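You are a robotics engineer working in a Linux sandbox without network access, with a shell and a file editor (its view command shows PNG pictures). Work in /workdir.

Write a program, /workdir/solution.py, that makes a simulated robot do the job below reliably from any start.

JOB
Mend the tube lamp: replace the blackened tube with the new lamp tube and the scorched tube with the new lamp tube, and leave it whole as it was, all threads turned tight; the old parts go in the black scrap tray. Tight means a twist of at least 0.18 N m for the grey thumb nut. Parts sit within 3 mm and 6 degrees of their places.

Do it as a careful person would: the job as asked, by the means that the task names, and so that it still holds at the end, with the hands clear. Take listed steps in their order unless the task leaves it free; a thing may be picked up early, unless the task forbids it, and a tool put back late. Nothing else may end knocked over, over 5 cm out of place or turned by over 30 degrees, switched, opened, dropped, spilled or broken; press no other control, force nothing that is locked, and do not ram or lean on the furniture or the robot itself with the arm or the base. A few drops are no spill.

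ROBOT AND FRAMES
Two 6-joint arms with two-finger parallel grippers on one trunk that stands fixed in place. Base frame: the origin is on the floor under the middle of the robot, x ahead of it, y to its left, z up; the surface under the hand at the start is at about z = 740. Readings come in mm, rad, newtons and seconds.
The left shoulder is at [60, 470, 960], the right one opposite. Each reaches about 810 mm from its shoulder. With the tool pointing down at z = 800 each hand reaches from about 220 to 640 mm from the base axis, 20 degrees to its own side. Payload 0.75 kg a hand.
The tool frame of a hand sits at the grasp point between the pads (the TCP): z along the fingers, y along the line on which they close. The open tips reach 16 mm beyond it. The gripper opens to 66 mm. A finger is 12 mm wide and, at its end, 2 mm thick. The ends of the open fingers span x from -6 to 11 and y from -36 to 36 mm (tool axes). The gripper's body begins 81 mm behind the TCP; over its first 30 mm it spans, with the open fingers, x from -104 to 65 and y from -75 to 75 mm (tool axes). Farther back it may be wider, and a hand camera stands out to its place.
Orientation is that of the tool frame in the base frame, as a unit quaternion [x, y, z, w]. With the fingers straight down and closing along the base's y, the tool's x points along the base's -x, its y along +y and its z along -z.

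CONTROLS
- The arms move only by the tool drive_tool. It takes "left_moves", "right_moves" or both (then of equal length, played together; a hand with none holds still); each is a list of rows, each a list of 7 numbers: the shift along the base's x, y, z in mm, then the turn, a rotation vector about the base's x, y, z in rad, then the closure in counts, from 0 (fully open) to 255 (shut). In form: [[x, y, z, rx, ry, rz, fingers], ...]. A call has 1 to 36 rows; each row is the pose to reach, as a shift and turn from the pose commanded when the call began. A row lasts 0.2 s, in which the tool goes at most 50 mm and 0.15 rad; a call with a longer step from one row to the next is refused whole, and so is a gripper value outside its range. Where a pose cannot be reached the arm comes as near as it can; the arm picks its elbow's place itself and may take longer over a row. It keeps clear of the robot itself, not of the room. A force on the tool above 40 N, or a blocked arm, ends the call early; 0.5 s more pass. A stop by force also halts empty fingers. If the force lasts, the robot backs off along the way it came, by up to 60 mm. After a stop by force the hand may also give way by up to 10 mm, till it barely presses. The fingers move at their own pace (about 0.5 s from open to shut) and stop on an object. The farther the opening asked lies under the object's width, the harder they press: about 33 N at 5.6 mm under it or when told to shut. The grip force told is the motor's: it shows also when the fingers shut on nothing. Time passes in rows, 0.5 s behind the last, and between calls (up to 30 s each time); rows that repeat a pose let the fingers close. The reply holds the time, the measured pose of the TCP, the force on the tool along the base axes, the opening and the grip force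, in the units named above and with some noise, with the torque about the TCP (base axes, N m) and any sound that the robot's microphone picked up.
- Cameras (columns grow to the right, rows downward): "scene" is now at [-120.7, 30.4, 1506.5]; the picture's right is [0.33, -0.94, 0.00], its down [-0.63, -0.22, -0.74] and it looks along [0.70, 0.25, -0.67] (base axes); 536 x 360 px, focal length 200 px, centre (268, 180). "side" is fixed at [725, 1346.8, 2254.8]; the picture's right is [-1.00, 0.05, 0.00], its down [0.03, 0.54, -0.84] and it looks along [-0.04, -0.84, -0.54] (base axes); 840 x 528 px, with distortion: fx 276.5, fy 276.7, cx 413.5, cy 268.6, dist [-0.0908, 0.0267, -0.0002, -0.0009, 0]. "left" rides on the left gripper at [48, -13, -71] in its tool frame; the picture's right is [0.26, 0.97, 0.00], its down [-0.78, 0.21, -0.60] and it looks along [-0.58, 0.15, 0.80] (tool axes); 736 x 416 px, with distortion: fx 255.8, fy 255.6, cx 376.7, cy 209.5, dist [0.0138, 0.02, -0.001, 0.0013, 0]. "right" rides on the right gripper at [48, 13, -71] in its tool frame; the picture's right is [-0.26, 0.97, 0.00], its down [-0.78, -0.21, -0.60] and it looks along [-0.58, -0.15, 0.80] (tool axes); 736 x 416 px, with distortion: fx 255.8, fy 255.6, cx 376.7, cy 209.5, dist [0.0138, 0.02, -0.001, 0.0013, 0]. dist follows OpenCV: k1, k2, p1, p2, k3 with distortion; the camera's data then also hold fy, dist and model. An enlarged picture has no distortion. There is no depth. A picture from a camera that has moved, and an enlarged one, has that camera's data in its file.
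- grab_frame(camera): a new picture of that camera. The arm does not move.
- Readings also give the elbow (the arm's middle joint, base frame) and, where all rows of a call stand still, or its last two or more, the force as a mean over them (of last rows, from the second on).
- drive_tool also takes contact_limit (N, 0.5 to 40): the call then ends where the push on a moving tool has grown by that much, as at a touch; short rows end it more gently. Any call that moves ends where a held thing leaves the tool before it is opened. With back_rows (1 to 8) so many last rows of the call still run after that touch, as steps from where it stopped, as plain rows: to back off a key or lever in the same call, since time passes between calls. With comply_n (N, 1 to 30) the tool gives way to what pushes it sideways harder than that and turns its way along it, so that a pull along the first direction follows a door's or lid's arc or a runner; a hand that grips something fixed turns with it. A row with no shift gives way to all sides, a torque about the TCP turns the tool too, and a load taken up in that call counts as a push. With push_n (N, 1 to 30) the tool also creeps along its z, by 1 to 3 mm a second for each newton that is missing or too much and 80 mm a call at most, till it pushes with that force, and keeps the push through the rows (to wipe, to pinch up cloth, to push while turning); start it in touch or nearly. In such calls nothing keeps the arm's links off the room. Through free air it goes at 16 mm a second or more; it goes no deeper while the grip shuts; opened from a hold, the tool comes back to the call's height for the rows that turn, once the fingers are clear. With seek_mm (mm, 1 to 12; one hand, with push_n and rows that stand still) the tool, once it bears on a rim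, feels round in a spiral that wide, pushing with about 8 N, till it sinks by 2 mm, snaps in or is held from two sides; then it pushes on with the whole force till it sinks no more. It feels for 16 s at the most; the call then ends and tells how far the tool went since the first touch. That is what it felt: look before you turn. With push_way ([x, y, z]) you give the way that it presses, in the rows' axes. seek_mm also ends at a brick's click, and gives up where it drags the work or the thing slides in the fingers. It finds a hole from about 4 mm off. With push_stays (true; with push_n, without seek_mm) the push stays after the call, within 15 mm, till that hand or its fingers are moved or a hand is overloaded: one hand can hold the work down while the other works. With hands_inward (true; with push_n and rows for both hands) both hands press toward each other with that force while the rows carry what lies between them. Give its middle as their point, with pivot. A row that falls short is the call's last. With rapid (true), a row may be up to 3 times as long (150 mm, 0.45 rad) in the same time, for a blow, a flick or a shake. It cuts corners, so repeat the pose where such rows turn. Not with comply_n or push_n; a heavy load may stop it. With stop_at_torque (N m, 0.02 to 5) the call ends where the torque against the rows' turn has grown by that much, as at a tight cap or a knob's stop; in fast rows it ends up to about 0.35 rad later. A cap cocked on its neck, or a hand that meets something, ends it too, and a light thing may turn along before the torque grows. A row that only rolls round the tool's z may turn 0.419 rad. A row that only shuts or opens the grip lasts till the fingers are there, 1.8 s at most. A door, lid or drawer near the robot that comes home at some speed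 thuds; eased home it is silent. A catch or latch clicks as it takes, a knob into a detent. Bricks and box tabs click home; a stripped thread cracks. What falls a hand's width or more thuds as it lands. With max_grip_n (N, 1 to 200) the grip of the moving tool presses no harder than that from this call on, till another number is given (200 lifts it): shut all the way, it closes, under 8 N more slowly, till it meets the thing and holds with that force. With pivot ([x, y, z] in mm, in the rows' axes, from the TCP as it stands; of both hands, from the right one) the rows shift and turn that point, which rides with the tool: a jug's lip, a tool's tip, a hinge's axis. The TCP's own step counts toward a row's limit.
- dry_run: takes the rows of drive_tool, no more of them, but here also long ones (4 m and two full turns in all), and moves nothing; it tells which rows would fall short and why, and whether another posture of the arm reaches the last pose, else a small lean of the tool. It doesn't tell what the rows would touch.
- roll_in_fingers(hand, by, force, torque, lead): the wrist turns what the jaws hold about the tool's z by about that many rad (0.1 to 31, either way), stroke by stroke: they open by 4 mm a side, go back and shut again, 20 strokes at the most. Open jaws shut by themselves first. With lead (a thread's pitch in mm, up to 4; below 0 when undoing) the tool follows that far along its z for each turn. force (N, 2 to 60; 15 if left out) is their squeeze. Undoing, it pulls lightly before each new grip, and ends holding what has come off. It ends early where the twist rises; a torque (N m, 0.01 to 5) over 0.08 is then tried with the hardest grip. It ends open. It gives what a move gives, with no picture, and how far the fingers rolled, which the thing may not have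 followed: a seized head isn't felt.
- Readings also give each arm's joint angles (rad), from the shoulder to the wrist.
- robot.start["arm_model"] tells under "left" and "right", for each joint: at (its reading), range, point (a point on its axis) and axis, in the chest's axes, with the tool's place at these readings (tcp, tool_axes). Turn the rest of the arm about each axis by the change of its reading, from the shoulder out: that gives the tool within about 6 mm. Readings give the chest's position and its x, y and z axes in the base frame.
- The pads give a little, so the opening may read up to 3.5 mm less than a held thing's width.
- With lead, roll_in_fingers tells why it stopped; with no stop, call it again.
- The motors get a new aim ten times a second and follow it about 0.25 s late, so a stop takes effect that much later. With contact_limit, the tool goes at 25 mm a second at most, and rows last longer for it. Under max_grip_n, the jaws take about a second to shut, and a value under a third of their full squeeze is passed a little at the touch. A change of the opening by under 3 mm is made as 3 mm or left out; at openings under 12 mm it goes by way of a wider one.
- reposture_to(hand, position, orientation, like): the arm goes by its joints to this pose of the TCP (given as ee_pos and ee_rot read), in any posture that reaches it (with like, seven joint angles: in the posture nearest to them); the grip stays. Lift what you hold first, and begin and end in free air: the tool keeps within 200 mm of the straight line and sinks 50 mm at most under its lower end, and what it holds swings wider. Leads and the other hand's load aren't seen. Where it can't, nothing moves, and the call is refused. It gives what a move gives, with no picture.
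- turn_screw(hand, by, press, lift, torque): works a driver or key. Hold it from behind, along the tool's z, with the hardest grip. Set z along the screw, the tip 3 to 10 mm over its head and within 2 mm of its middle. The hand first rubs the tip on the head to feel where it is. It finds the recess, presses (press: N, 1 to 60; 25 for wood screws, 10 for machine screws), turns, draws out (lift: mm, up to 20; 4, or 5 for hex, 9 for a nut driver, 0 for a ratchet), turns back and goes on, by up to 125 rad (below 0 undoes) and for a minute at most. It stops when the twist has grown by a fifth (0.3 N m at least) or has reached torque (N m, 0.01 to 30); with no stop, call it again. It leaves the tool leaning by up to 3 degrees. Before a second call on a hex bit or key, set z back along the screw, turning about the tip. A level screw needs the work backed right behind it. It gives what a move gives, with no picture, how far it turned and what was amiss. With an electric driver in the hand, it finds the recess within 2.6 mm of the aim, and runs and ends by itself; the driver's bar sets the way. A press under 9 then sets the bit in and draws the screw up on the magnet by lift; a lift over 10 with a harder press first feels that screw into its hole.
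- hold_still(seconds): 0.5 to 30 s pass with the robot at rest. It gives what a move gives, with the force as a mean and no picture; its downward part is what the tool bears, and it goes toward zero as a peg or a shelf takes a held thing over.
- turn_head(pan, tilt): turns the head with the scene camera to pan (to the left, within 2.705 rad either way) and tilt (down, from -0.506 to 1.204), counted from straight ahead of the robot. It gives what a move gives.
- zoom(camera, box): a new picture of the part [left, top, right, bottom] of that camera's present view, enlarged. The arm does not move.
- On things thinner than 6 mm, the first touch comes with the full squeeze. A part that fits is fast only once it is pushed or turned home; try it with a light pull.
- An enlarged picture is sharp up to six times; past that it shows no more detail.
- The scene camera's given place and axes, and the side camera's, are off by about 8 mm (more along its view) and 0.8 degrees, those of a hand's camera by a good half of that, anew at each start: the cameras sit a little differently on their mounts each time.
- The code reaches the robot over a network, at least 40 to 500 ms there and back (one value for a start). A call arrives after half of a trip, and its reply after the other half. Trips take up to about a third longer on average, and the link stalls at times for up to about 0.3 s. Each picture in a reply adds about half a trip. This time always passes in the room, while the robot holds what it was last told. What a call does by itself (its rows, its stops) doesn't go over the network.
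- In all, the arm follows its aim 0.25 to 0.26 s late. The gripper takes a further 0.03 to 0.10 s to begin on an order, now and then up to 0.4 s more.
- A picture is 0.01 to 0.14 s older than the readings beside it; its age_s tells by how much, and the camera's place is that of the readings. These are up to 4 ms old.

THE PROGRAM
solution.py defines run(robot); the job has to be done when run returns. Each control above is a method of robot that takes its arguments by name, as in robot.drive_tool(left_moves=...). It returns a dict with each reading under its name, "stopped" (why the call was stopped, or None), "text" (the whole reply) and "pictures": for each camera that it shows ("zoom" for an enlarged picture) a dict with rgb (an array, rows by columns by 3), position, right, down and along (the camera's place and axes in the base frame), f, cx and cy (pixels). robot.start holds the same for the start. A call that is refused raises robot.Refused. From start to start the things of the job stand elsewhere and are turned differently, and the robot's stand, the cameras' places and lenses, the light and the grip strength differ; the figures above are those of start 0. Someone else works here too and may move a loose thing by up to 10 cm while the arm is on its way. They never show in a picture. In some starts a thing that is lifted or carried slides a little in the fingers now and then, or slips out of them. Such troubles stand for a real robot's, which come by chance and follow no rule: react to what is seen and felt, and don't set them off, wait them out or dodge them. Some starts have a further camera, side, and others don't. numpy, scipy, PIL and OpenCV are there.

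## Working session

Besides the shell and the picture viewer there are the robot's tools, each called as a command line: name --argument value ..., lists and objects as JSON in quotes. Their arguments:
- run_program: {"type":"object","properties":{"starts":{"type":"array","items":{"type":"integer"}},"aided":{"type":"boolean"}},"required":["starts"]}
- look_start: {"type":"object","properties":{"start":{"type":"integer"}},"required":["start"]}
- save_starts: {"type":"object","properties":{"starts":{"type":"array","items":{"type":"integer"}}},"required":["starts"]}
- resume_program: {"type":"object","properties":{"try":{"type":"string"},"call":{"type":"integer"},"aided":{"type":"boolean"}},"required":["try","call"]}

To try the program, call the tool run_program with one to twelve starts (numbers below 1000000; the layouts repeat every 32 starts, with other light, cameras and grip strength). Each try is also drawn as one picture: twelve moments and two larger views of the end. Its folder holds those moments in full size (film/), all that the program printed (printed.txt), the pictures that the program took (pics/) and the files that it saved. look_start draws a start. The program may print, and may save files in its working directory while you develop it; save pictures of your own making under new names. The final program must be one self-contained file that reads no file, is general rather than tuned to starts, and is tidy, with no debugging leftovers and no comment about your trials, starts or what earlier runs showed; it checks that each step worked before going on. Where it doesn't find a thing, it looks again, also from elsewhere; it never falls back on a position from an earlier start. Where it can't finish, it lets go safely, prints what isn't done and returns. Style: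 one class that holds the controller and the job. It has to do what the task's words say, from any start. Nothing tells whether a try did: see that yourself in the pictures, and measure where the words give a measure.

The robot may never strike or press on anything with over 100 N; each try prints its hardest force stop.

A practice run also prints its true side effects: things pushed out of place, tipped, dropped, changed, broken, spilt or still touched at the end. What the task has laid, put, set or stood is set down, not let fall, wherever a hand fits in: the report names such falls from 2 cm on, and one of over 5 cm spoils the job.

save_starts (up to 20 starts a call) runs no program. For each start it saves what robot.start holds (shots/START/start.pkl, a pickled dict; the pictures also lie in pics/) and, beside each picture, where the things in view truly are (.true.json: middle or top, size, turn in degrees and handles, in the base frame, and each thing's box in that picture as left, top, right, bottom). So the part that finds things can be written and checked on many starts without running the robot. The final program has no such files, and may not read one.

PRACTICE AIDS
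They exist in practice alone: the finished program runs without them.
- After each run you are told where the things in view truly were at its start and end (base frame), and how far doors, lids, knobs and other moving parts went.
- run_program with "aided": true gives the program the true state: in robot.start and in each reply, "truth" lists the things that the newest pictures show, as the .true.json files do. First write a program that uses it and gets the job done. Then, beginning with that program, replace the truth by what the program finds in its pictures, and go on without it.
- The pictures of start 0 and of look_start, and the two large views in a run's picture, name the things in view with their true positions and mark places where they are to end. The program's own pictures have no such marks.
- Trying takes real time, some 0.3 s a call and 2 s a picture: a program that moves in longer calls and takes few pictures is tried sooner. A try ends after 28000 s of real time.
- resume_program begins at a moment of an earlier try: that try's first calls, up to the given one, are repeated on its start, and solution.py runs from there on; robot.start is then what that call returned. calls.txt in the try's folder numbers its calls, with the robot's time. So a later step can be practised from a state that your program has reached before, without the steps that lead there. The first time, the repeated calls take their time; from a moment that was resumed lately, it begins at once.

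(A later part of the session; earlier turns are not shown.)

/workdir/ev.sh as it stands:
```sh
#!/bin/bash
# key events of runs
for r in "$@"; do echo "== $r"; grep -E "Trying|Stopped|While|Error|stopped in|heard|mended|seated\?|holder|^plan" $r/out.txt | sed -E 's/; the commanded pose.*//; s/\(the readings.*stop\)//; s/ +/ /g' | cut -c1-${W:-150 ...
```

```bash
cd /workdir && ./ev.sh runs/034_start82 runs/034_start93 runs/034_start70 runs/034_start84; ls runs/034_start82 | tr '\n' ' '; cat off2.py
```

```text
== runs/034_start82
plan [ 0. -10. 0. 0. 0. -0.3] [360. -70.] 14.984498977661133 7.9428358872818645
 raise RuntimeError(f"the {thing.name} is not to be seen")
RuntimeError: the lamp is not to be seen
Stopped because the lamp is not to be seen. Not done: make room; open the lamp; change the tubes; close the lamp; put the lamp back in its place.
== runs/034_start93
plan [-30. 40. 0. 0. 0. -1.] [ 330. -140.] 20.0 7.780649182663058
 <78> stopped in row 13 (left hand): the arm was blocked
Trying again: the left arm was stopped
 raise RuntimeError(f"the {thing.name} is not to be seen")
RuntimeError: the lamp is not to be seen
Stopped because the lamp is not to be seen. Not done: make room; open the lamp; change the tubes; close the lamp; put the lamp back in its place.
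 <112> stopped in row 20 (left hand): the force on the tool passed its limit at 49 N 
While letting go: the left arm was stopped
== runs/034_start70
plan [10. 10. 0. 0. 0. -0.3] [470. 310.] 29.968997955322266 22.998484922408537
plan None [470. 300.] 28.9689998626709 20.778410641729785
 <201> stopped in row 4 (left hand): the force on the tool passed its limit at 40 N 
Trying again: the left arm was stopped
Trying again: the hood is not where it seemed to be
Trying again: the hood is not where it seemed to be
Trying again: the hood is not where it seemed to be
Trying again: the hood is not where it seemed to be
 raise RuntimeError("a step failed five times")
RuntimeError: a step failed five times
Stopped because a step failed five times. Not done: open the lamp; change the tubes; close the lamp; put the lamp back in its place.
== runs/034_start84
plan [ -50. -200. 0. 0. 0. -0.2] [470. 420.] 29.0 8.064038280415023
plan None [350. 410.] 30.0 5.0
 <186> stopped in row 7 (left hand): the held thing left the tool
Trying again: the hood slipped out of the fingers
 <216> stopped in row 5 (left hand): the force on the tool passed its limit at 40 N 
Trying again: the left arm was stopped
 raise RuntimeError(f"the {thing.name} is not to be seen")
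RuntimeError: the hood is not to be seen
Stopped because the hood is not to be seen. Not done: open the lamp; change the tubes; close the lamp; put the lamp back in its place.
calls.txt d0064_fix_lamp.jpg d0066_find_lamp.jpg d0068_find_lamp.jpg d0070_find_lamp.jpg d0072_find_lamp.jpg d0074_find_lamp.jpg film film.png log.pkl out.txt pics printed.txt solution.py state_map_table.pkl state_survey.pkl from lib import *
import pickle, glob, os, time
ARMS={n:Record(name=n,sign=g,shoulder=np.array([60.,-470*g,960])) for n,g in (('left',-1),('right',1))}
def views(run):
    """n -> view (with .entry)"""
    L=pickle.load(open(f'runs/{run}/log.pkl','rb'))['views']; fs=sorted(glob.glob(f'runs/{run}/pics/*.png')+glob.glob(f'runs/{run}/pics/*.jpg'))
    import json
    pos={}
    for f in fs:
        j=os.path.splitext(f)[0]+'.json'
        if os.path.exists(j): pos.setdefault(tuple(np.round(json.load(open(j))['position'],1)),[]).append(f)
    out={}
    for e in L:
        c=pos.get(tuple(np.round(e['picture']['position'],1)))
        if c: e['file']=c.pop(0) if len(c)>1 else c[0]; out[e['n']]=e
    return out
def view(e,masked=True):
    p=dict(e['picture'],rgb=cv2.imread(e['file'])[...,::-1].copy()); arm=ARMS[e['arm']]
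    tool=forward(arm,e['q']+e['offsets']); v=make_view(p,tool@e['camera']); v.tool,v.width,v.picture,v.arm,v.n=tool,e['width'],p,arm,e['n']
    if masked: Mender.mask_fingers(None,v)
    return v
def sheet(ims,cols=2,name='v/a.png'):
    ims=list(ims)+[0*ims[0]]*(-len(ims)%cols); cv2.imwrite(name,np.vstack([np.hstack(ims[i:i+cols]) for i in range(0,len(ims),cols)]))
```

```bash
cd /workdir && cut -c1-220 runs/034_start82/out.txt | tail -40
```

```text
left camera [ 46.5 -13.9 -72.5] 0.9924589204041087
right camera [ 45.9  15.8 -77.1] 0.9999999999999998
[ 0.7  0.2 -0.  -2.4  1.9  2.8] [-0.1  0.   0.4  0.3  1.   0.3] [401.8 221.3] -105.82394120311734 15
CHECKPOINT survey 61 97.8
CHECKPOINT map_table 61 97.8
plan [  0.  -10.    0.    0.    0.   -0.3] [360. -70.] 14.984498977661133 7.9428358872818645
  [64] l fix lamp share 0.58 sup 94 sc 36 moved [-3.1 -1.3 -0.3] [-0.  -0.1  0.1]
  [66] l find lamp share 0.56 sup 148 sc 47 moved [-151.3  -36.9   -0.8] [ 0.7 -1.9 12.4]
  [68] l find lamp share 0.56 sup 133 sc 42 moved [ -3.9 -10.5   1. ] [ -1.7  -3.9 179.9]
  [70] l find lamp share 0.64 sup 168 sc 79 moved [-2.1 -2.8 -0.8] [  -0.4   -1.1 -179.9]
  [72] l find lamp share 0.70 sup 202 sc 99 moved [-2.5 -3.2  0.8] [-0.1 -0.3  0. ]
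  [74] l find lamp share 0.69 sup 172 sc 90 moved [-0.8 -2.8  0.4] [ 0.5  1.2 -0. ]
Traceback (most recent call last):
  File "solution.py", line 1832, in mend
    step()
    ~~~~^^
  File "solution.py", line 1348, in arrange_bench
    self.attempt(self.drag_lamp, plan.lamp)
    ~~~~~~~~~~~~^^^^^^^^^^^^^^^^^^^^^^^^^^^
  File "solution.py", line 1774, in attempt
    return step(*arguments)
  File "solution.py", line 1318, in drag_lamp
    self.close_in(arm, lamp, grip, 40)
    ~~~~~~~~~~~~~^^^^^^^^^^^^^^^^^^^^^
  File "solution.py", line 1138, in close_in
    self.hover(arm, thing, grip @ shift(z=-back), opening)
    ~~~~~~~~~~^^^^^^^^^^^^^^^^^^^^^^^^^^^^^^^^^^^^^^^^^^^^
  File "solution.py", line 1131, in hover
    self.find(arm, thing)
    ~~~~~~~~~^^^^^^^^^^^^
  File "solution.py", line 1105, in find
    raise RuntimeError(f"the {thing.name} is not to be seen")
RuntimeError: the lamp is not to be seen
Stopped because the lamp is not to be seen. Not done: make room; open the lamp; change the tubes; close the lamp; put the lamp back in its place.
ALL DONE
```

```bash
cd /workdir && cat > sh.py <<'EOF'
import sys, cv2, numpy as np, glob
# usage: sh.py cols files... -> v/a.png
cols=int(sys.argv[1]); fs=[f for a in sys.argv[2:] for f in sorted(glob.glob(a))]
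ims=[cv2.imread(f) for f in fs]; h,w=ims[0].shape[:2]
ims=[cv2.resize(i,(w,h)) for i in ims]
for i,f in zip(ims,fs): cv2.putText(i,f.split('/')[-1][:30],(5,15),0,0.5,(255,0,255),1)
ims+= [0*ims[0]]*(-len(ims)%cols)
cv2.imwrite('v/a.png',np.vstack([np.hstack(ims[i:i+cols]) for i in range(0,len(ims),cols)]))
EOF
python3 sh.py 2 'runs/034_start82/d0064*' 'runs/034_start82/d0066*' 'runs/034_start82/d0072*' 'runs/034_start82/d0074*'
```

```text
(no output)
```

View /workdir/v/a.png

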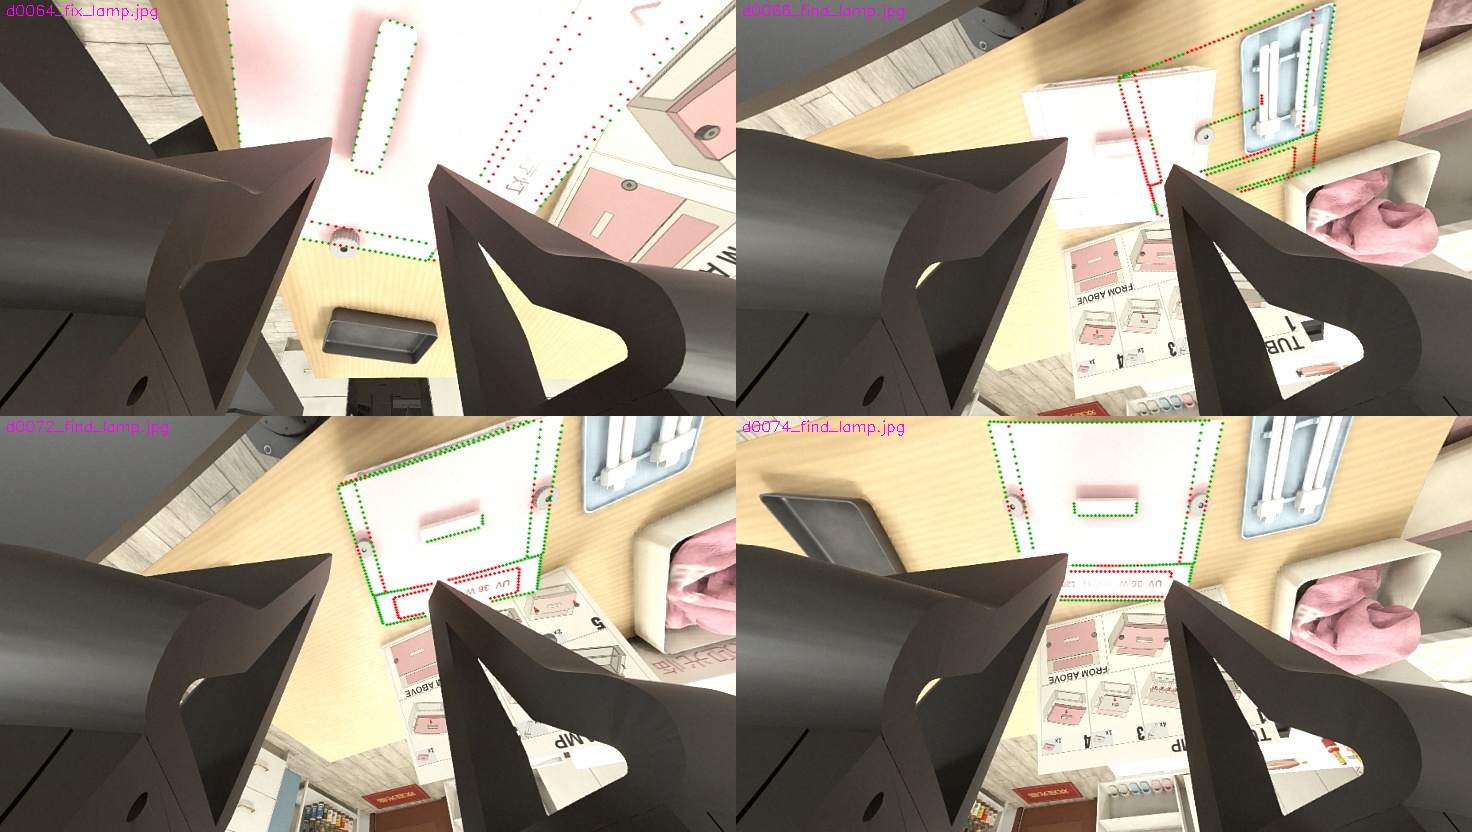

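```bash
cd /workdir && cut -c1-220 runs/034_start93/out.txt | grep -v '^  File\|^    [a-z~^]' | tail -45; python3 sh.py 2 'runs/034_start93/d008*' 'runs/034_start93/d009[0-4]*'; ls runs/034_start93 | tr '\n' ' '
```

```text
left camera [ 52.6 -11.1 -71.5] 0.9583959370859495
right camera [ 48.4  13.3 -70.9] 0.9874166614920076
[-1.1 -1.1  0.4  2.5  1.4 -0.4] [ 0.3  0.2 -0.3 -0.4  1.   1.2] [442.6 137.7] -56.15355461817279 20
CHECKPOINT survey 62 108.6
CHECKPOINT map_table 62 108.6
plan [-30.  40.   0.   0.   0.  -1.] [ 330. -140.] 20.0 7.780649182663058
  [65] l fix lamp share 0.90 sup 155 sc 102 moved [ 1.2  2.5 -0.1] [-0.3  0.1  0.2]
  [67] l fix lamp share 0.85 sup 121 sc 75 moved [-0.3  0.5  0.3] [ 0.  -0.1 -0.1]
  [69] l fix lamp share 0.90 sup 113 sc 67 moved [ 0.4  0.3 -0.1] [-0.1 -0.1 -0.1]
[71] l closed in t=145 p=[ 0.2  0.4 -3.4] F=[-0.4  0.3 12.3] Tz=0.06 w=39.8 f=0.0
[72] l grasped hood t=146 p=[  3.4  -2.5 138.4] F=[-3.7  1.5 11. ] Tz=0.1 w=17.5 f=33.2
[74] l dragged t=155 p=[ 7.5  2.6 -3. ] F=[10.2 -8.3 -2.8] Tz=1.16 w=25.0 f=33.3
[75] l dragged t=158 p=[ 8.6  2.  -3. ] F=[-1.6  4.8  2. ] Tz=1.73 w=25.0 f=33.1
[76] l dragged t=161 p=[ 8.7  2.  -3. ] F=[-0.9  6.1  3. ] Tz=1.58 w=25.9 f=33.1
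[77] l dragged t=164 p=[ 8.5  2.2 -3. ] F=[3.  3.3 8. ] Tz=1.82 w=25.4 f=32.9
    <78> stopped in row 13 (left hand): the arm was blocked; the commanded pose is now the measured one
Trying again: the left arm was stopped
  [89] l fix lamp share 0.00 sup 0 sc 0 moved [ 0.1 -0.7 -0.1] [0.4 0.1 0. ]
  [91] l find lamp share 0.00 sup 0 sc 0 moved [  41.5 -208.8   -1.5] [  0.3   0.2 -45. ]
  [93] l find lamp share 0.00 sup 0 sc 0 moved [  41.5 -208.8   -1.5] [  -0.1    0.6 -180. ]
  [95] l find lamp share 0.90 sup 27 sc 17 moved [  58.4 -187.5   -1.6] [   1.1    1.8 -124.2]
  [97] l fix lamp share 0.00 sup 0 sc 0 moved [-2.3 -1.1  0.2] [ 0.6 -1.2 -0. ]
  [99] l find lamp share 0.00 sup 0 sc 0 moved [146.4 150.1   4.9] [  1.1  -0.9 -45. ]
  [101] l find lamp share 0.00 sup 0 sc 0 moved [146.4 150.1   4.9] [ -1.9  -0.9 180. ]
  [103] l find lamp share 0.00 sup 0 sc 0 moved [106.3 149.8   4.1] [ -1.9  -0.9 180. ]
  [105] l find lamp share 0.00 sup 0 sc 0 moved [146.4 150.1   4.9] [ -1.9  -0.9 180. ]
  [107] l find lamp share 0.00 sup 0 sc 0 moved [ 86.2 149.6   3.6] [ -1.9  -0.9 180. ]
Traceback (most recent call last):
RuntimeError: the lamp is not to be seen
Stopped because the lamp is not to be seen. Not done: make room; open the lamp; change the tubes; close the lamp; put the lamp back in its place.
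    <112> stopped in row 20 (left hand): the force on the tool passed its limit at 49 N (the readings are from after the stop); the commanded pose is now the measured one
While letting go: the left arm was stopped
ALL DONE
calls.txt d0065_fix_lamp.jpg d0067_fix_lamp.jpg d0069_fix_lamp.jpg d0089_fix_lamp.jpg d0091_find_lamp.jpg d0093_find_lamp.jpg d0095_find_lamp.jpg d0097_fix_lamp.jpg d0099_find_lamp.jpg d0101_find_lamp.jpg d0103_find_lamp.jpg d0105_find_lamp.jpg d0107_find_lamp.jpg film film.png log.pkl out.txt pics printed.txt solution.py state_map_table.pkl state_survey.pkl 
```

View /workdir/runs/034_start93/film.png

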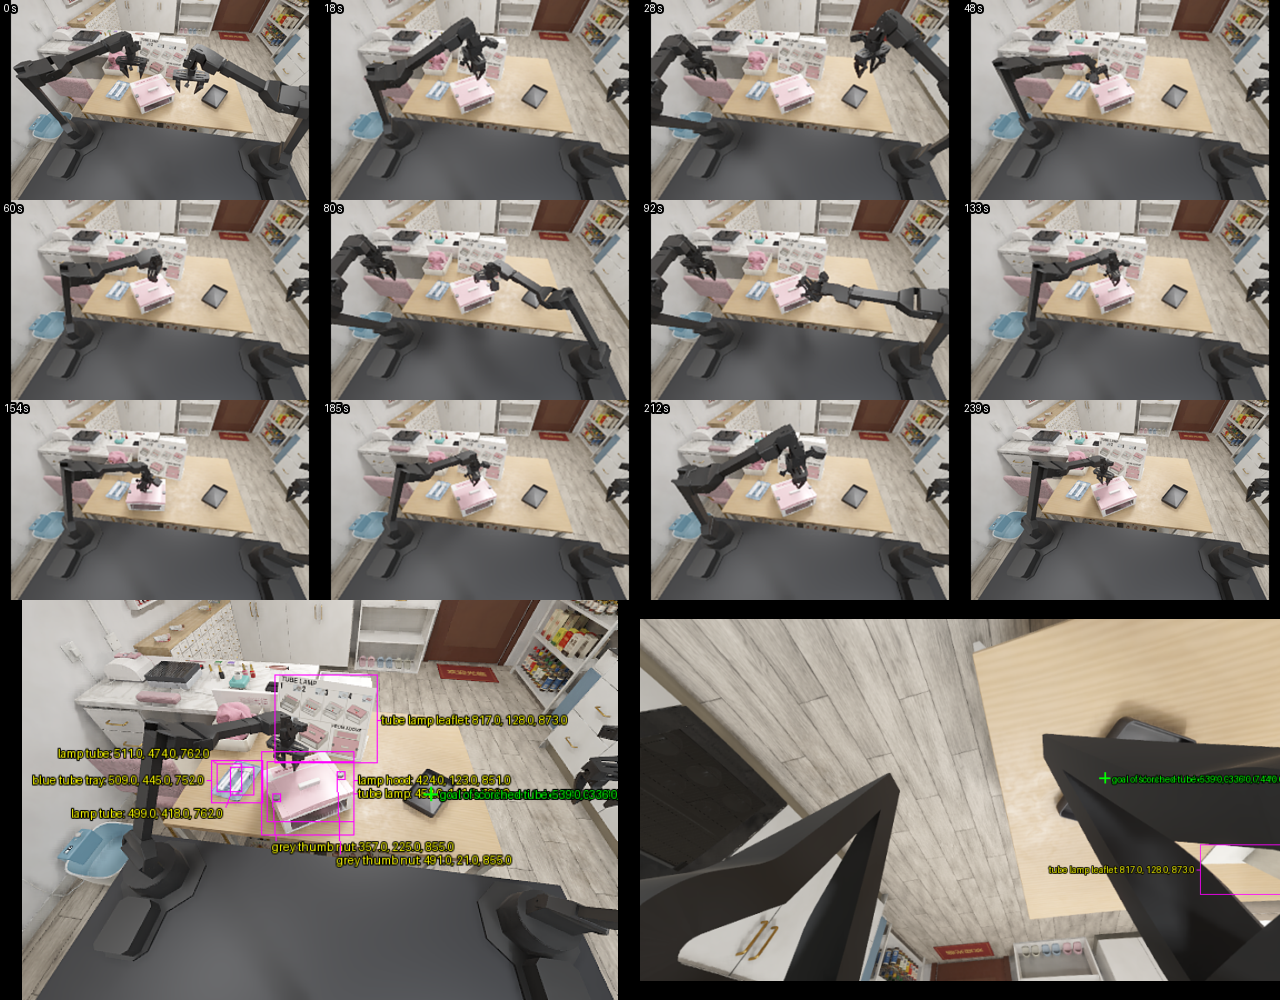

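```bash
cd /workdir && for s in 73 87 92; do echo == $s; grep -E "^holder|holding|entered|push |heard|seated|TRUTH let|Trying" runs/034_start$s/out.txt | sed -E 's/ Tz=.*//; s/ +/ /g; s/\[ /[/g' | cut -c1-170 | head -${N:-70}; done 2>&1 | head -130
```

```text
== 73
holder 0 [35. 118.] (20, 40, 0) 37.0 0.33
[229] r holding t=544 p=[-0.5 0.8 1. ] F=[-12.1 -2.6 25. ]
 <240> heard: pop
holder 0 [35. 118.] (20, 40, 0) 37.0 0.33
[298] r holding t=692 p=[0.3 0.9 -1.5] F=[-1.2 -9.9 27.6]
[314] l entered [0.3 -10.6 -0.3] t=717 p=[-74.7 60.6 77.7] F=[-15.4 11. 7.9]
[315] l push 5 [-0.5 -1.2 0.1] [-0.2 0.2 -0.1] t=721 p=[-75.5 69.9 77.9] F=[-11.8 6.5 2.9]
[316] l push 5 [-0.1 -1.1 0.2] [-0.4 0.2 0.1] t=724 p=[-75.1 70.1 78.1] F=[0.9 -3.4 -0.9]
[317] l push 8 [-0.1 -1.1 0.2] [-0.1 0. 0. ] t=725 p=[-75.1 70.1 78. ] F=[-0.4 -4.2 -1.6]
[318] l push 8 [-0.2 -0.9 0.2] [-0.4 -0.1 -0. ] t=728 p=[-75.2 70.2 78.2] F=[-2.7 -1.8 -1.2]
[319] l push 11 [-0.1 -0.8 0.1] [-0.2 -0.1 -0.1] t=729 p=[-75.2 70.3 78. ] F=[-5.8 -1.5 -3.3]
[320] l push 11 [-0.2 -0.8 0.2] [-0.3 0.2 -0.1] t=732 p=[-75.2 70.3 78.1] F=[-4.2 -2.4 -1.7]
[321] l push 14 [-0.2 -0.8 0.2] [-0.1 0.1 -0.2] t=733 p=[-75.2 70.3 78. ] F=[-9.5 2.6 -3.1]
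[322] l push 14 [-0.3 -0.7 -0. ] [-0.5 -0.2 0.2] t=736 p=[-75.3 70.5 77.9] F=[-7.3 -1.5 -1.3]
[323] l push 16 [-0.4 -0.6 -0.1] [0. -0.2 -0.1] t=738 p=[-75.5 70.5 77.7] F=[-8.3 -2.3 -2. ]
[324] l push 16 [-0.8 1.4 0.1] [-0.3 0.2 -0.2] t=740 p=[-75.8 72.5 78. ] F=[-7.3 -1.9 -1.9]
[325] l push 19 [-0.8 1.7 0.5] [0.1 0.3 -0.3] t=742 p=[-75.8 72.8 78.3] F=[-7.6 -3.6 -6.8]
[326] l push 19 [-0.9 2.3 0.6] [0.2 0.1 -0.4] t=744 p=[-76. 73.3 78.3] F=[-6.5 -4.2 -3.4]
[327] l push 22 [-1.1 2.5 0.6] [0.3 0.2 -0.6] t=746 p=[-76.2 73.5 78.3] F=[-10.5 -0.7 -4.5]
[328] l push 22 [-1.4 4.6 0.8] [0.7 0.1 -0.4] t=749 p=[-76.5 75.6 78.4] F=[-6.8 -5.1 -4.5]
 TRUTH let go ([452.0, 78.0, 799.0], -111.0) [([463.0, 151.0, 800.0], -109.0, 94), ([450.0, 105.0, 806.0], -111.0, 90), ([462.0, 528.0, 762.0], -104.0, 90), ([415.0, 12.0
 seated? [0.6 -4.6 -0.3] [3.4 -0. 1.4] [36, 41] False
Trying again: the new tube doesn't latch
holder 0 [35. 118.] (20, 40, 0) 38.0 0.32
[353] r holding t=803 p=[-0.9 0.4 0.9] F=[-10.1 -0.2 26.5]
holder 0 [35. 118.] (20, 40, 0) 38.0 0.32
[382] r holding t=860 p=[0.2 1.1 0.9] F=[-2.6 -11.6 29. ]
[397] l entered [-1.2 -7.2 0.1] t=881 p=[-76.3 69.4 78.2] F=[-5.5 3.8 2.7]
[398] l push 5 [-0.1 -1.2 0.2] [-0.3 0.2 -0. ] t=884 p=[-75.1 75.5 78.3] F=[-11.8 7.2 2.8]
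[399] l push 5 [0.3 -1.1 0.1] [-0.4 -0.1 -0. ] t=887 p=[-74.9 75.6 78.2] F=[1.4 -2.9 -1.3]
[400] l push 8 [0. -1.2 0.2] [-0.2 0.1 0. ] t=888 p=[-75. 75.4 78.2] F=[-2.4 -1.4 -2.9]
[401] l push 8 [0.1 -1. 0.1] [-0.4 -0.1 0.2] t=891 p=[-75. 75.6 78.2] F=[-1.1 -2.3 -1.9]
[402] l push 11 [0.1 -1. 0.1] [-0.4 -0. 0. ] t=892 p=[-75. 75.7 78.2] F=[-4.6 -0.6 -1.6]
[403] l push 11 [-0.1 -1. 0.2] [-0.4 0.2 0.2] t=895 p=[-75.1 75.7 78.2] F=[-1.8 -2.1 -1.4]
[404] l push 14 [-0.1 -0.9 0.1] [-0.1 -0.1 0. ] t=896 p=[-75.2 75.7 78.1] F=[-5.3 -2.3 -2.1]
[405] l push 14 [-0. -0.9 0.1] [-0.5 -0.1 0.2] t=899 p=[-75.1 75.8 78.1] F=[-8.2 0.4 0.6]
[406] l push 16 [-0.1 -0.6 -0.1] [-0.1 -0.1 0. ] t=900 p=[-75.2 76.1 77.9] F=[-7.8 -1.3 -2.8]
[407] l push 16 [-0.3 0.1 -0.1] [0. 0.1 0. ] t=903 p=[-75.4 76.7 77.9] F=[-5.9 -2.5 -1.9]
[408] l push 19 [-0.4 0.1 -0.1] [0. 0.1 -0.1] t=904 p=[-75.5 76.7 77.9] F=[-11.2 1.2 -3.9]
[409] l push 19 [-0.8 1.6 0.2] [0.2 0.2 -0.3] t=907 p=[-75.9 78.1 78.1] F=[-5.1 -4.3 -5.3]
[410] l push 22 [-0.8 1.3 0.2] [0.1 0.1 -0.1] t=908 p=[-75.8 77.9 78.2] F=[-11.6 1.2 -6.1]
[411] l push 22 [-1.2 4.1 0.4] [0.3 0. -0.3] t=911 p=[-76.3 80.6 78.4] F=[-4.6 -4.6 -4.2]
 TRUTH let go ([455.0, 79.0, 799.0], -112.0) [([468.0, 153.0, 799.0], -111.0, 95), ([454.0, 106.0, 806.0], -112.0, 90), ([462.0, 528.0, 762.0], -104.0, 90), ([416.0, 14.0
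 seated? [0.4 -5.4 -0.6] [3.9 -0.1 1.3] [36, 43] False
Trying again: the new tube doesn't latch
holder 0 [35. 118.] (20, 40, 0) 39.0 0.32
[436] r holding t=966 p=[-1. 0.1 0.7] F=[-5. 3.3 29.3]
holder 0 [35. 118.] (20, 40, 0) 39.0 0.32
[465] r holding t=1023 p=[-0.4 0.3 0.6] F=[1.5 -8. 29.9]
[478] l entered [-0.8 -9.9 0.1] t=1042 p=[-75.9 69.2 79.3] F=[-14.2 10.2 5.4]
[479] l push 5 [-0.2 -1.3 0.3] [-0.6 0.2 -0.2] t=1045 p=[-75.3 77.7 79.6] F=[-16.3 8.3 4.2]
[480] l push 5 [-0.3 -1.1 0.4] [-0.7 0.1 0. ] t=1048 p=[-75.3 77.9 79.6] F=[0.7 -3.7 -0.4]
[481] l push 8 [-0.1 -1.1 0.4] [-0.3 0. 0.1] t=1049 p=[-75.2 77.8 79.6] F=[-1.8 -2.7 -1.4]
[482] l push 8 [-0.2 -1.2 0.4] [-0.5 -0.1 0.1] t=1052 p=[-75.3 77.8 79.6] F=[0.4 -3.9 -2.5]
[483] l push 11 [-0.2 -1.1 0.3] [-0.3 -0.1 0.1] t=1053 p=[-75.3 77.9 79.5] F=[-2.9 -2.5 -2.8]
[484] l push 11 [-0.1 -1. 0.4] [-0.6 0.2 0. ] t=1056 p=[-75.2 78. 79.6] F=[-4.5 -1.1 0.1]
[485] l push 14 [-0.2 -1. 0.3] [-0.4 0.1 0.1] t=1057 p=[-75.3 77.9 79.5] F=[-5.8 -1.2 -0.5]
[486] l push 14 [-0.3 -0.9 0.2] [-0.2 0.1 0.1] t=1060 p=[-75.4 78. 79.4] F=[-4.8 -2.1 -2. ]
[487] l push 16 [-0.2 -0.8 0.2] [-0.1 -0. -0. ] t=1061 p=[-75.3 78.1 79.4] F=[-15.2 6.3 6.2]
[488] l push 16 [-0.6 -0. 0.4] [-0.1 -0.1 0. ] t=1064 p=[-75.8 78.9 79.6] F=[-5.7 -2.9 -0.9]
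[489] l push 19 [-0.8 0.1 0.4] [-0. 0. -0.] t=1065 p=[-75.9 79. 79.6] F=[-11.6 1.7 -2.9]
[490] l push 19 [-1.1 2.1 0.9] [-0.1 -0. -0.2] t=1068 p=[-76.2 81. 80. ] F=[-3.1 -3.8 -3.8]
[491] l push 22 [-1.3 2.5 0.8] [0.1 0.2 -0.2] t=1069 p=[-76.3 81.4 79.9] F=[-4.9 -3.8 -5.3]
[492] l push 22 [-1.6 3.9 1. ] [0.6 0.3 -0.3] t=1072 p=[-76.7 82.6 80. ] F=[-2.4 -5.9 -4.8]
 TRUTH let go ([459.0, 80.0, 799.0], -114.0) [([475.0, 153.0, 801.0], -112.0, 94), ([459.0, 108.0, 806.0], -114.0, 90), ([462.0, 528.0, 762.0], -104.0, 90), ([418.0, 16.0
 seated? [0.3 -3.8 -0.2] [3. -0. 1.] [32, 40] False
Trying again: the new tube doesn't latch
holder 0 [36. 134.] (0, 40, 0) 31.0 0.33
[517] r holding t=1125 p=[-0.7 1. 0.7] F=[-8.4 1.6 28.5]
holder 0 [36. 134.] (0, 40, 0) 31.0 0.33
== 87
holder 0 [-1. 130.] (20, 40, 150) 34.0 0.32
[233] r holding t=523 p=[-1.7 -0.6 0. ] F=[-8.1 2.5 27. ]
 <244> heard: pop
holder 0 [-1. 130.] (20, 40, 150) 34.0 0.33
[301] r holding t=655 p=[-0.6 -0.8 0.2] F=[1.7 -8. 30.5]
[318] l entered [-0.7 -12.1 -1.8] t=677 p=[-75.8 60.6 76.3] F=[-15.6 12. 6.6]
[328] l entered [0.4 -11.6 -0.6] t=687 p=[-74.6 61.5 77.2] F=[-16.5 13.3 6.3]
[338] l entered [1.3 -7.2 0.4] t=698 p=[-73.8 66. 78.1] F=[-8.1 5.3 2.3]
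[339] l push 5 [0. -1.6 0.3] [-0.4 0.1 0.1] t=700 p=[-74.9 71.6 78. ] F=[-16.8 14. 4.9]
[340] l push 5 [-0.1 -1.6 0.4] [-0.7 -0.2 -0. ] t=703 p=[-75.1 71.7 78.1] F=[3.7 -0.6 -0.2]
[341] l push 8 [-0. -1.5 0.4] [-0.4 -0.2 -0. ] t=704 p=[-75.1 71.7 78.1] F=[3.6 -1.9 -0.5]
[342] l push 8 [-0.1 -1.4 0.4] [-0.5 -0. 0.1] t=706 p=[-75.1 71.8 78.1] F=[4.1 -1.4 -0.8]
[343] l push 11 [-0. -1.6 0.5] [-0.3 -0.1 0. ] t=708 p=[-75. 71.5 78.2] F=[-2.6 4.7 -2.3]
[344] l push 11 [0. -1.3 0.4] [-0.4 -0.3 0.2] t=710 p=[-75. 71.9 78.1] F=[2.4 -0.9 -0.6]
 <345> heard: snap
[345] l push 14 [0.2 -0.5 0.5] [-0.1 -0.1 0.1] t=712 p=[-74.8 72.6 78.1] F=[-13.8 12. 6.1]
 TRUTH let go ([465.0, 47.0, 799.0], -133.0) [([508.0, 109.0, 806.0], -133.0, 90), ([474.0, 73.0, 806.0], -133.0, 90), ([430.0, 473.0, 762.0], -107.0, 90), ([405.0, 0.0, 
 seated? [0.1 -0.1 0.1] [-1.6 0.1 0. ] [36, 28] True
holder 2 [38. 131.] (60, 60, 0) 29.0 0.25
[364] r holding t=751 p=[18.6 38.8 -47.1] F=[2.8 0.8 1.6]
Trying again: the right hand slid off the lamp
holder 2 [38. 131.] (60, 60, 0) 29.0 0.25
Trying again: the right arm was stopped
holder 2 [38. 131.] (60, 60, 0) 29.0 0.25
[403] r holding t=829 p=[13.1 36.5 -39.7] F=[-0.8 -1.3 2.5]
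Trying again: the right hand slid off the lamp
holder 2 [38. 131.] (60, 60, 0) 30.0 0.26
[421] r holding t=867 p=[19. 36.3 -45.9] F=[0. -0.4 2.4]
Trying again: the right hand slid off the lamp
holder 2 [38. 131.] (60, 60, 0) 30.0 0.26
[437] r holding t=902 p=[14.6 38.2 -42. ] F=[1.6 0.9 2. ]
Trying again: the right hand slid off the lamp
== 92
holder 0 [36. 134.] (20, 40, 0) 31.0 0.14
[268] r holding t=588 p=[-0.7 1.3 0.3] F=[-10.4 -3.5 29.4]
 <279> heard: pop
Trying again: the scrap tray is not where it seemed to be
Trying again: the scrap tray is not where it seemed to be
Trying again: the scrap tray is not where it seemed to be
 <399> heard: thud
holder 0 [36. 134.] (20, 40, 0) 31.0 0.14
[424] r holding t=873 p=[0.4 0.2 0.2] F=[7.6 -0.7 32.7]
[437] l entered [-0.3 -7.5 0.1] t=890 p=[-75.2 65. 78.1] F=[-3.9 4.1 2.1]
[438] l push 5 [-0.4 -0.9 0.3] [-0.1 0.1 0. ] t=893 p=[-75.2 71.6 78.3] F=[-11.1 4.2 4.3]
[439] l push 5 [-0.1 -0.7 0.5] [-0.3 0.1 0.1] t=896 p=[-74.9 71.8 78.6] F=[-0.8 -5.1 -1.9]
[440] l push 8 [-0.1 -0.7 0.5] [-0. -0.1 0. ] t=897 p=[-75. 71.8 78.4] F=[-3.2 -6.7 -2.9]
[441] l push 8 [-0.2 -0.5 0.6] [-0.5 -0.3 0.3] t=900 p=[-75.1 72.1 78.7] F=[-5.4 -4.7 0.7]
[442] l push 11 [-0.2 -0.6 0.3] [-0.3 -0.2 0.2] t=902 p=[-75.2 71.9 78.4] F=[-12.9 0.4 5.2]
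 <443> heard: snap
[443] l push 11 [-0.8 1. 0.5] [-0.3 0.1 0.3] t=905 p=[-75.6 73.6 78.5] F=[-6.4 -6.4 -0.9]
 TRUTH let go ([411.0, 107.0, 799.0], -89.0) [([397.0, 182.0, 806.0], -89.0, 90), ([398.0, 132.0, 806.0], -89.0, 90), ([454.0, 415.0, 762.0], -93.0, 90), ([401.0, 32.0, 8
 seated? [0.1 -0. 0.1] [-1.1 -0.2 -0.3] [44, 34] True
holder 2 [116. 138.] (40, 40, -90) 38.0 0.15
[464] r holding t=945 p=[-1.5 2.4 1.2] F=[-12.2 -4. 23.9]
Trying again: the fingers don't get round the lamp
Trying again: the left arm was stopped
Trying again: the left arm was stopped
Trying again: the left arm was stopped
```

```bash
cd /workdir && sed -n '/CHECKPOINT nuts/,$p' runs/034_start84/out.txt | grep -v '^  File\|^    [a-z~^]' | cut -c1-200 | head -40; sed -n '180,190p' runs/034_start84/calls.txt | cut -c1-200; cat runs/034_start84/printed.txt | tail -5
```

```text
CHECKPOINT nuts 176 395.3
  [179] l fix lamp share 0.95 sup 147 sc 101 moved [ 0.5 -1.2 -0.9] [-0.  -0.4  0.1]
  [181] l fix lamp share 0.94 sup 113 sc 77 moved [-0.1 -0.4  0.2] [-0.1  0.1 -0.1]
  [183] l fix lamp share 0.94 sup 86 sc 55 moved [1.  0.1 0.8] [ 0.4 -0.   0. ]
[184] l closed in t=410 p=[-0.5  0.1  0.6] F=[-4.   5.5 -0.1] Tz=0.07 w=40.6 f=0.1
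[185] l grasped hood t=411 p=[ -3.4  -0.2 134.5] F=[-2.2  3.2  0.4] Tz=-0.05 w=17.4 f=33.1
    <186> stopped in row 7 (left hand): the held thing left the tool; the commanded pose is now the measured one
Trying again: the hood slipped out of the fingers
  [199] l fix hood share 0.98 sup 114 sc 84 moved [ -1.4  -0.2 -25.1] [-0.5  0.2  0.2]
  [201] l fix hood share 0.97 sup 109 sc 78 moved [ 0.2 -0.3 -0.1] [-0.  -0.1 -0. ]
  [203] l fix hood share 0.96 sup 84 sc 58 moved [-1.  -0.4  0.2] [ 0.1 -0.2  0.1]
  [205] l fix hood share 0.93 sup 78 sc 51 moved [ 2.8 -0.   0.4] [-0.2  0.6  0. ]
[207] l closed in t=451 p=[-0.2 -0.4  0.4] F=[ 1.7 -2.3 -3.4] Tz=0.04 w=37.0 f=0.0
[208] l grasped hood t=452 p=[ -3.2   0.2 134.6] F=[ 1.4 -1.2 -0.1] Tz=-0.02 w=17.4 f=33.4
  [210] l held hood share 0.97 sup 61 sc 44 moved [-0.2  0.6 -0.1] [ 0.3 -0.2 -0.1]
      loose 42.7 0.97 tight 40.7 0.91
  [213] l held hood share 0.91 sup 58 sc 41 moved [-0.3  0.   0. ] [-0.  -0.1  0.1]
[215] l down 4 t=468 p=[-1.3 -0.5 -0.8] F=[-4.5  2.7 25.3] Tz=0.01 w=17.4 f=32.7
    <216> stopped in row 5 (left hand): the force on the tool passed its limit at 40 N (the readings are from after the stop); the commanded pose is now the measured one
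Trying again: the left arm was stopped
  [229] l fix hood share 0.45 sup 31 sc 1 moved [-4.6 -0.9 88.1] [-0.3 -0.3 -0.4]
  [231] l find hood share 0.65 sup 115 sc 47 moved [-6.4 21.3 76.6] [-3.   2.7 -0.6]
  [233] l find hood share 0.61 sup 96 sc 30 moved [29.7 22.4 85.5] [  4.3   1.6 179.4]
  [235] l find hood share 0.49 sup 96 sc 17 moved [ 13.4 -47.5  88.4] [ -1.2   3.8 -90.2]
  [237] l find hood share 0.77 sup 120 sc 64 moved [-5.3 35.  79.3] [  1.7   1.4 179.2]
  [239] l fix hood share 0.44 sup 47 sc -1 moved [16.4  9.2  2.1] [-0.6  1.  -0. ]
  [241] l find hood share 0.62 sup 102 sc 43 moved [ 2.8 38.7  9.1] [-0.9 -1.   1. ]
  [243] l find hood share 0.56 sup 88 sc 30 moved [-49.4  10.2  -3.4] [-0.   1.3  0.1]
  [245] l find hood share 0.58 sup 91 sc 26 moved [  4.2 126.8  -2.7] [  -2.3   -6.7 -179.2]
  [247] l find hood share 0.72 sup 110 sc 56 moved [ 1.4 -1.8 -6. ] [ 1.2  0.2 -0.1]
  [249] l find hood share 0.73 sup 95 sc 50 moved [-12.4   4.5  16.2] [   0.6   -4.1 -179.8]
  [251] l fix hood share 0.52 sup 56 sc 11 moved [-7.8 11.7 -9.7] [-1.8 -1.2  0. ]
  [253] l find hood share 0.65 sup 109 sc 50 moved [-13.9  -1.6  -3.4] [-1.5 -1.8  0.7]
  [255] l find hood share 0.60 sup 91 sc 33 moved [ 37.9 -36.6  -8.8] [   8.1   -3.4 -179.3]
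  [257] l find hood share 0.64 sup 98 sc 38 moved [  6.3 -22.9  -9.7] [  -0.3   -6.2 -179.3]
  [259] l find hood share 0.72 sup 111 sc 57 moved [-11.7   6.  -21.3] [ -1.2   3.9 179.8]
  [261] l find hood share 0.50 sup 104 sc 21 moved [-26.5 -56.6  -3.6] [-0.6  1.8 91.2]
Traceback (most recent call last):
RuntimeError: the hood is not to be seen
Stopped because the hood is not to be seen. Not done: open the lamp; change the tubes; close the lamp; put the lamp back in its place.
180 405.8 s drive_tool
181 405.9 s grab_frame
182 408.4 s drive_tool
183 408.6 s grab_frame
184 410.0 s drive_tool
185 411.3 s drive_tool
186 413.6 s drive_tool
187 415.4 s drive_tool
188 416.7 s drive_tool
189 417.9 s drive_tool
190 418.8 s reposture_to
```

```bash
cd /workdir && python3 sh.py 3 'runs/034_start84/d018*' 'runs/034_start84/d019*' 'runs/034_start84/d02[0-2]*'; python3 -c "
import cv2; i=cv2.imread('/workdir/v/a.png'); print(i.shape); cv2.imwrite('/workdir/v/a.png',cv2.resize(i,None,fx=.7,fy=.7,interpolation=cv2.INTER_AREA))"
```

```text
(1248, 2208, 3)
```

View /workdir/v/a.png

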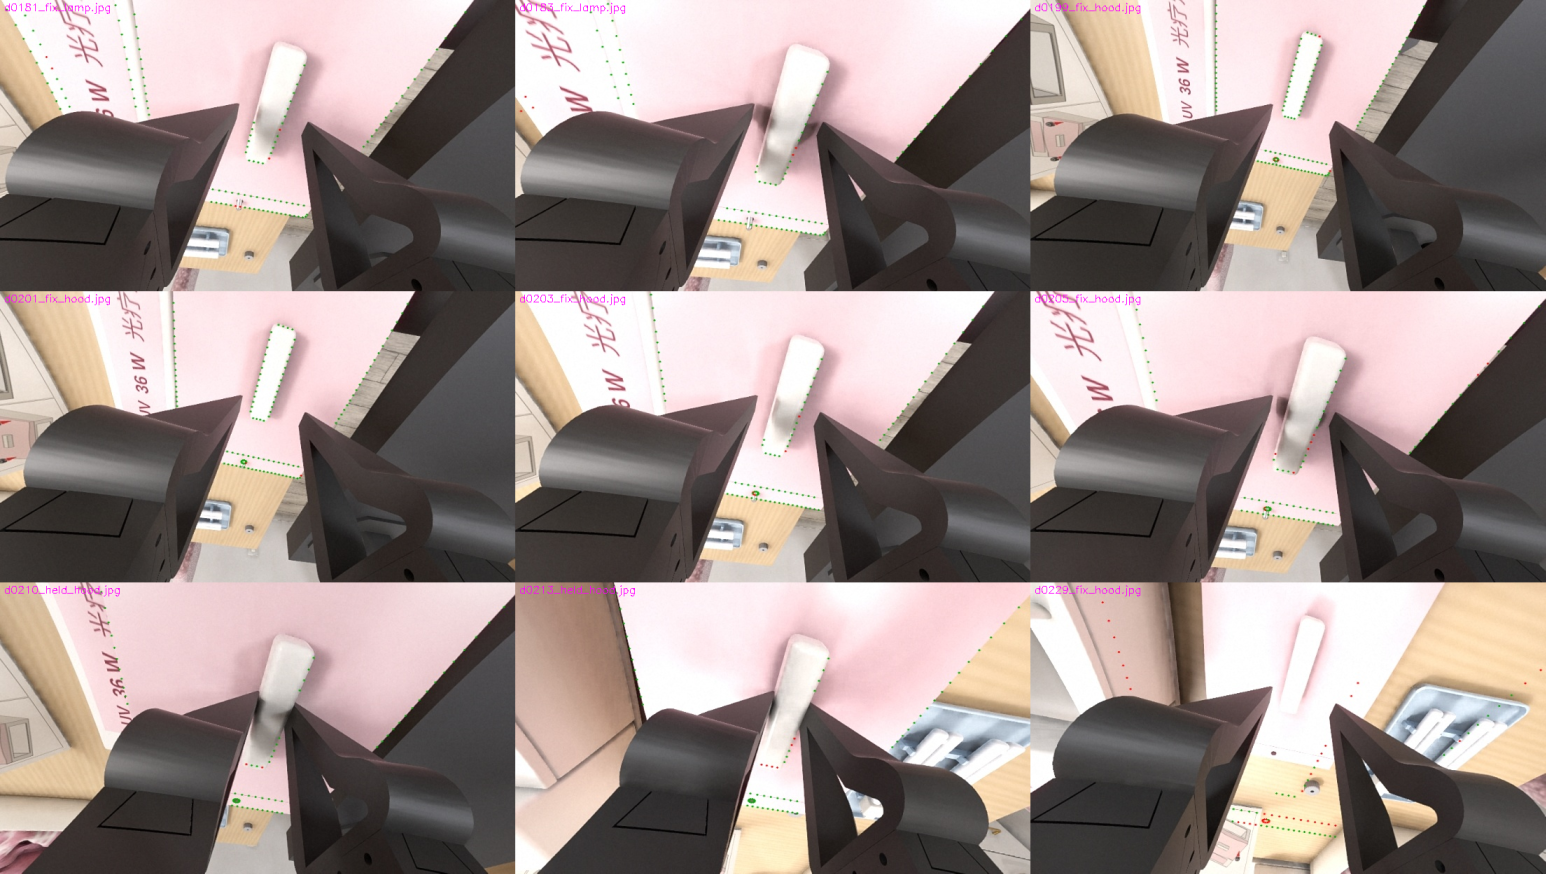

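```bash
cd /workdir && sed -n '/CHECKPOINT nuts/,$p' runs/034_start70/out.txt | grep -v '^  File\|^    [a-z~^]' | cut -c1-170 | sed -n '7,16p'; sed -n '/pulled \[/,/thud/p' runs/034_start92/out.txt | cut -c1-170 | head -70
```

```text
  [196] l held hood share 0.84 sup 56 sc 37 moved [-0.2  0.6 -1. ] [-0.2  0.1  0.3]
  [198] l held hood share 0.97 sup 66 sc 49 moved [0.1 0.  0.1] [ 0.1 -0.   0. ]
[200] l down 4 t=483 p=[ 0.5  0.2 -0.8] F=[-9.   2.8 15.3] Tz=0.04 w=17.4 f=33.2
    <201> stopped in row 4 (left hand): the force on the tool passed its limit at 40 N (the readings are from after the stop); the commanded pose is now the measured one
Trying again: the left arm was stopped
  [214] l fix hood share 0.36 sup 31 sc -7 moved [-2.5 10.1 88.9] [-0.5  0.4 -0.9]
  [216] l find hood share 0.64 sup 109 sc 47 moved [18.5 26.9 87.8] [0.6 0.5 0.1]
  [218] l find hood share 0.58 sup 128 sc 44 moved [106.8 -92.8  85.8] [  3.9   0.9 -73.2]
  [220] l find hood share 0.68 sup 92 sc 41 moved [ 3.4 13.4 81.8] [   4.3   -2.9 -179.7]
  [222] l find hood share 0.79 sup 97 sc 51 moved [42.3 41.7 89.2] [ 0.8 -1.5  1.3]
[281] l pulled [ -1.6 -20.8  -3.9] t=607 p=[-76.6  50.9  72.8] F=[ 4.6 -4.7 -3.6] Tz=0.05 w=30.7 f=32.3
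   TRUTH pulled ([410.0, 107.0, 800.0], -89.0) [([458.0, 473.0, 762.0], -93.0, 90), ([398.0, 132.0, 806.0], -89.0, 90), ([454.0, 415.0, 762.0], -93.0, 90)]
      gap 29.0
  [292] l held blackened tube share 0.94 sup 51 sc 33 moved [-0.1 -0.2 -0.3] [-0.  -0.   0.1]
  [294] r offered share 0.85 sup 100 sc 64 moved [-1.4  2.4 -1.4] [ 1.3  0.6 -0.4]
  [296] r offered share 0.97 sup 112 sc 74 moved [-0.1 -5.1  3. ] [0.7 0.1 0. ]
[299] r at glass t=649 p=[ 1.6  0.9 -0.9] F=[6.7 5.2 1. ] Tz=-0.15 w=55.9 f=0.0
      loose 62.7 0.90 tight 60.7 0.89
  [304] r held blackened tube share 0.89 sup 95 sc 61 moved [0.9 2.  0.7] [-0.9 -0.1  0.1]
  [306] r fix scrap tray share 0.00 sup 0 sc 0 moved [0. 0. 0.] [0. 0. 0.]
  [308] r find scrap tray share 0.68 sup 23 sc 9 moved [146.8  55.7   0.1] [ 0.1 -0.  -0.9]
  [310] r find scrap tray share 0.68 sup 25 sc 9 moved [139.2 -42.6   1.2] [ -0.2  -0.4 179.4]
  [312] r find scrap tray share 0.43 sup 20 sc -1 moved [98.9 21.7  1.1] [  1.1   0.8 -90.1]
  [314] r find scrap tray share 0.98 sup 38 sc 29 moved [-0.5  2.7 -0.5] [-0.1  0.1 -0.3]
  [316] r fix scrap tray share 0.00 sup 0 sc 0 moved [-0.  -0.1  0.5] [ 0.1 -0.1 -0. ]
  [318] r find scrap tray share 0.63 sup 30 sc 10 moved [144.9 -53.9   1.3] [ 0.2 -0.2 -0.8]
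  [320] r find scrap tray share 0.65 sup 23 sc 8 moved [140.6 -43.2   1.2] [ -0.2  -0.4 179.6]
  [322] r find scrap tray share 0.41 sup 34 sc -5 moved [167.2  32.   -5. ] [ -2.7   4.  -89.2]
  [324] r find scrap tray share 1.00 sup 39 sc 30 moved [-0.5  0.   0.1] [-0.1  0.   0. ]
  [326] r fix scrap tray share 0.00 sup 0 sc 0 moved [-0.1 -0.1  0.4] [ 0.2 -0.1 -0. ]
  [328] r find scrap tray share 0.66 sup 28 sc 11 moved [145.2  -8.6   1.5] [ 0.4 -0.2 -0.4]
  [330] r find scrap tray share 0.60 sup 22 sc 6 moved [140.8 -42.8   0.7] [ -0.2  -0.3 179.6]
  [332] r find scrap tray share 0.50 sup 43 sc -1 moved [118.2  15.5  19.2] [   7.2    3.9 -178.3]
  [334] r find scrap tray share 0.98 sup 39 sc 30 moved [-0.5  0.1  0.2] [ 0.  -0.   0.1]
Trying again: the scrap tray is not where it seemed to be
  [340] r held blackened tube share 0.93 sup 102 sc 72 moved [-0.   0.8 -0.1] [0.2 0.2 0.1]
  [342] r fix scrap tray share 0.00 sup 0 sc 0 moved [-0.1 -0.1  0.2] [ 0.2 -0.1 -0. ]
  [344] r find scrap tray share 0.60 sup 22 sc 6 moved [146.6  37.6   0.9] [ 0.3 -0.1 -0.8]
  [346] r find scrap tray share 0.63 sup 25 sc 8 moved [140.6 -75.9   0.9] [ -0.2   0.8 178.7]
  [348] r find scrap tray share 0.47 sup 40 sc -5 moved [117.4  15.2  21.7] [   7.8    3.8 -178.4]
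  [350] r find scrap tray share 1.00 sup 39 sc 30 moved [ 0.8 -0.   0. ] [ 0.   0.  -0.1]
  [352] r fix scrap tray share 0.00 sup 0 sc 0 moved [-0.1 -0.1  0.2] [ 0.1 -0.1 -0. ]
  [354] r find scrap tray share 0.64 sup 22 sc 8 moved [145.9  56.4   1.3] [ 0.2 -0.2 -0.6]
  [356] r find scrap tray share 0.65 sup 21 sc 8 moved [140.4  -4.8   1.2] [ -0.3  -0.3 179.5]
  [358] r find scrap tray share 0.52 sup 45 sc -3 moved [116.5  15.3  22.5] [   8.     3.8 -178.4]
  [360] r find scrap tray share 1.00 sup 40 sc 31 moved [-0.   0.6  0.1] [-0.1  0.   0.1]
  [362] r fix scrap tray share 0.00 sup 0 sc 0 moved [-0.1 -0.1  0.1] [ 0.3 -0.1 -0. ]
  [364] r find scrap tray share 0.73 sup 24 sc 11 moved [146.8  56.    0.9] [ 0.4 -0.2 -0.7]
Trying again: the scrap tray is not where it seemed to be
  [370] r held blackened tube share 0.92 sup 101 sc 70 moved [-0.1  0.1  0.2] [0.1 0.2 0.1]
  [372] r fix scrap tray share 0.92 sup 29 sc 17 moved [32.4  0.1  0.6] [-0.1 -0.  -0.6]
  [374] r fix scrap tray share 0.97 sup 29 sc 10 moved [24.   0.   1.7] [-0.  -0.1 -0.1]
  [376] r fix scrap tray share 1.00 sup 29 sc 14 moved [20.5  0.  -0.5] [-0.   0.   0.1]
Trying again: the scrap tray is not where it seemed to be
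  [382] r held blackened tube share 0.92 sup 101 sc 71 moved [-0.   0.3  0.1] [0.1 0.2 0. ]
  [384] r fix scrap tray share 1.00 sup 29 sc 16 moved [15.  -0.  -0.6] [ 0.  0. -0.]
  [386] r fix scrap tray share 1.00 sup 29 sc 17 moved [12.3  0.  -0.3] [-0.  0. -0.]
  [388] r fix scrap tray share 0.94 sup 28 sc 20 moved [82.  -0.   0.6] [-0.  -0.   0.3]
  [390] r fix scrap tray share 1.00 sup 24 sc 18 moved [-52.3  -0.   -1.5] [ 0.   0.1 -0.1]
  [392] r fix scrap tray share 0.77 sup 36 sc 18 moved [-11.4   0.    0.3] [ 0.1  0.  -0. ]
  [394] r held blackened tube share 0.92 sup 100 sc 69 moved [ 0.  -0.2 -0.2] [0.1 0.1 0.1]
[396] r down 4 t=822 p=[0.4 0.5 3.8] F=[ 1.1 -1.6  1.8] Tz=0.07 w=26.2 f=12.6
[397] r down 9 t=824 p=[4.2 0.2 9.3] F=[-0.9 -0.5  1.9] Tz=0.0 w=26.2 f=13.2
[398] r down 14 t=825 p=[ 2.9 -0.6 12.2] F=[-6.3  2.2  2.8] Tz=-0.04 w=26.2 f=12.9
    <399> heard: thud
```

```bash
cd /workdir && python3 sh.py 2 'runs/034_start92/d0306*' 'runs/034_start92/d0308*' 'runs/034_start92/d0314*' 'runs/034_start92/d0372*'  'runs/034_start92/d0388*' 'runs/034_start92/d0394*'; python3 -c "
import cv2; i=cv2.imread('/workdir/v/a.png'); cv2.imwrite('/workdir/v/a.png',cv2.resize(i,None,fx=.85,fy=.85,interpolation=cv2.INTER_AREA))"
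```

```text
(no output)
```

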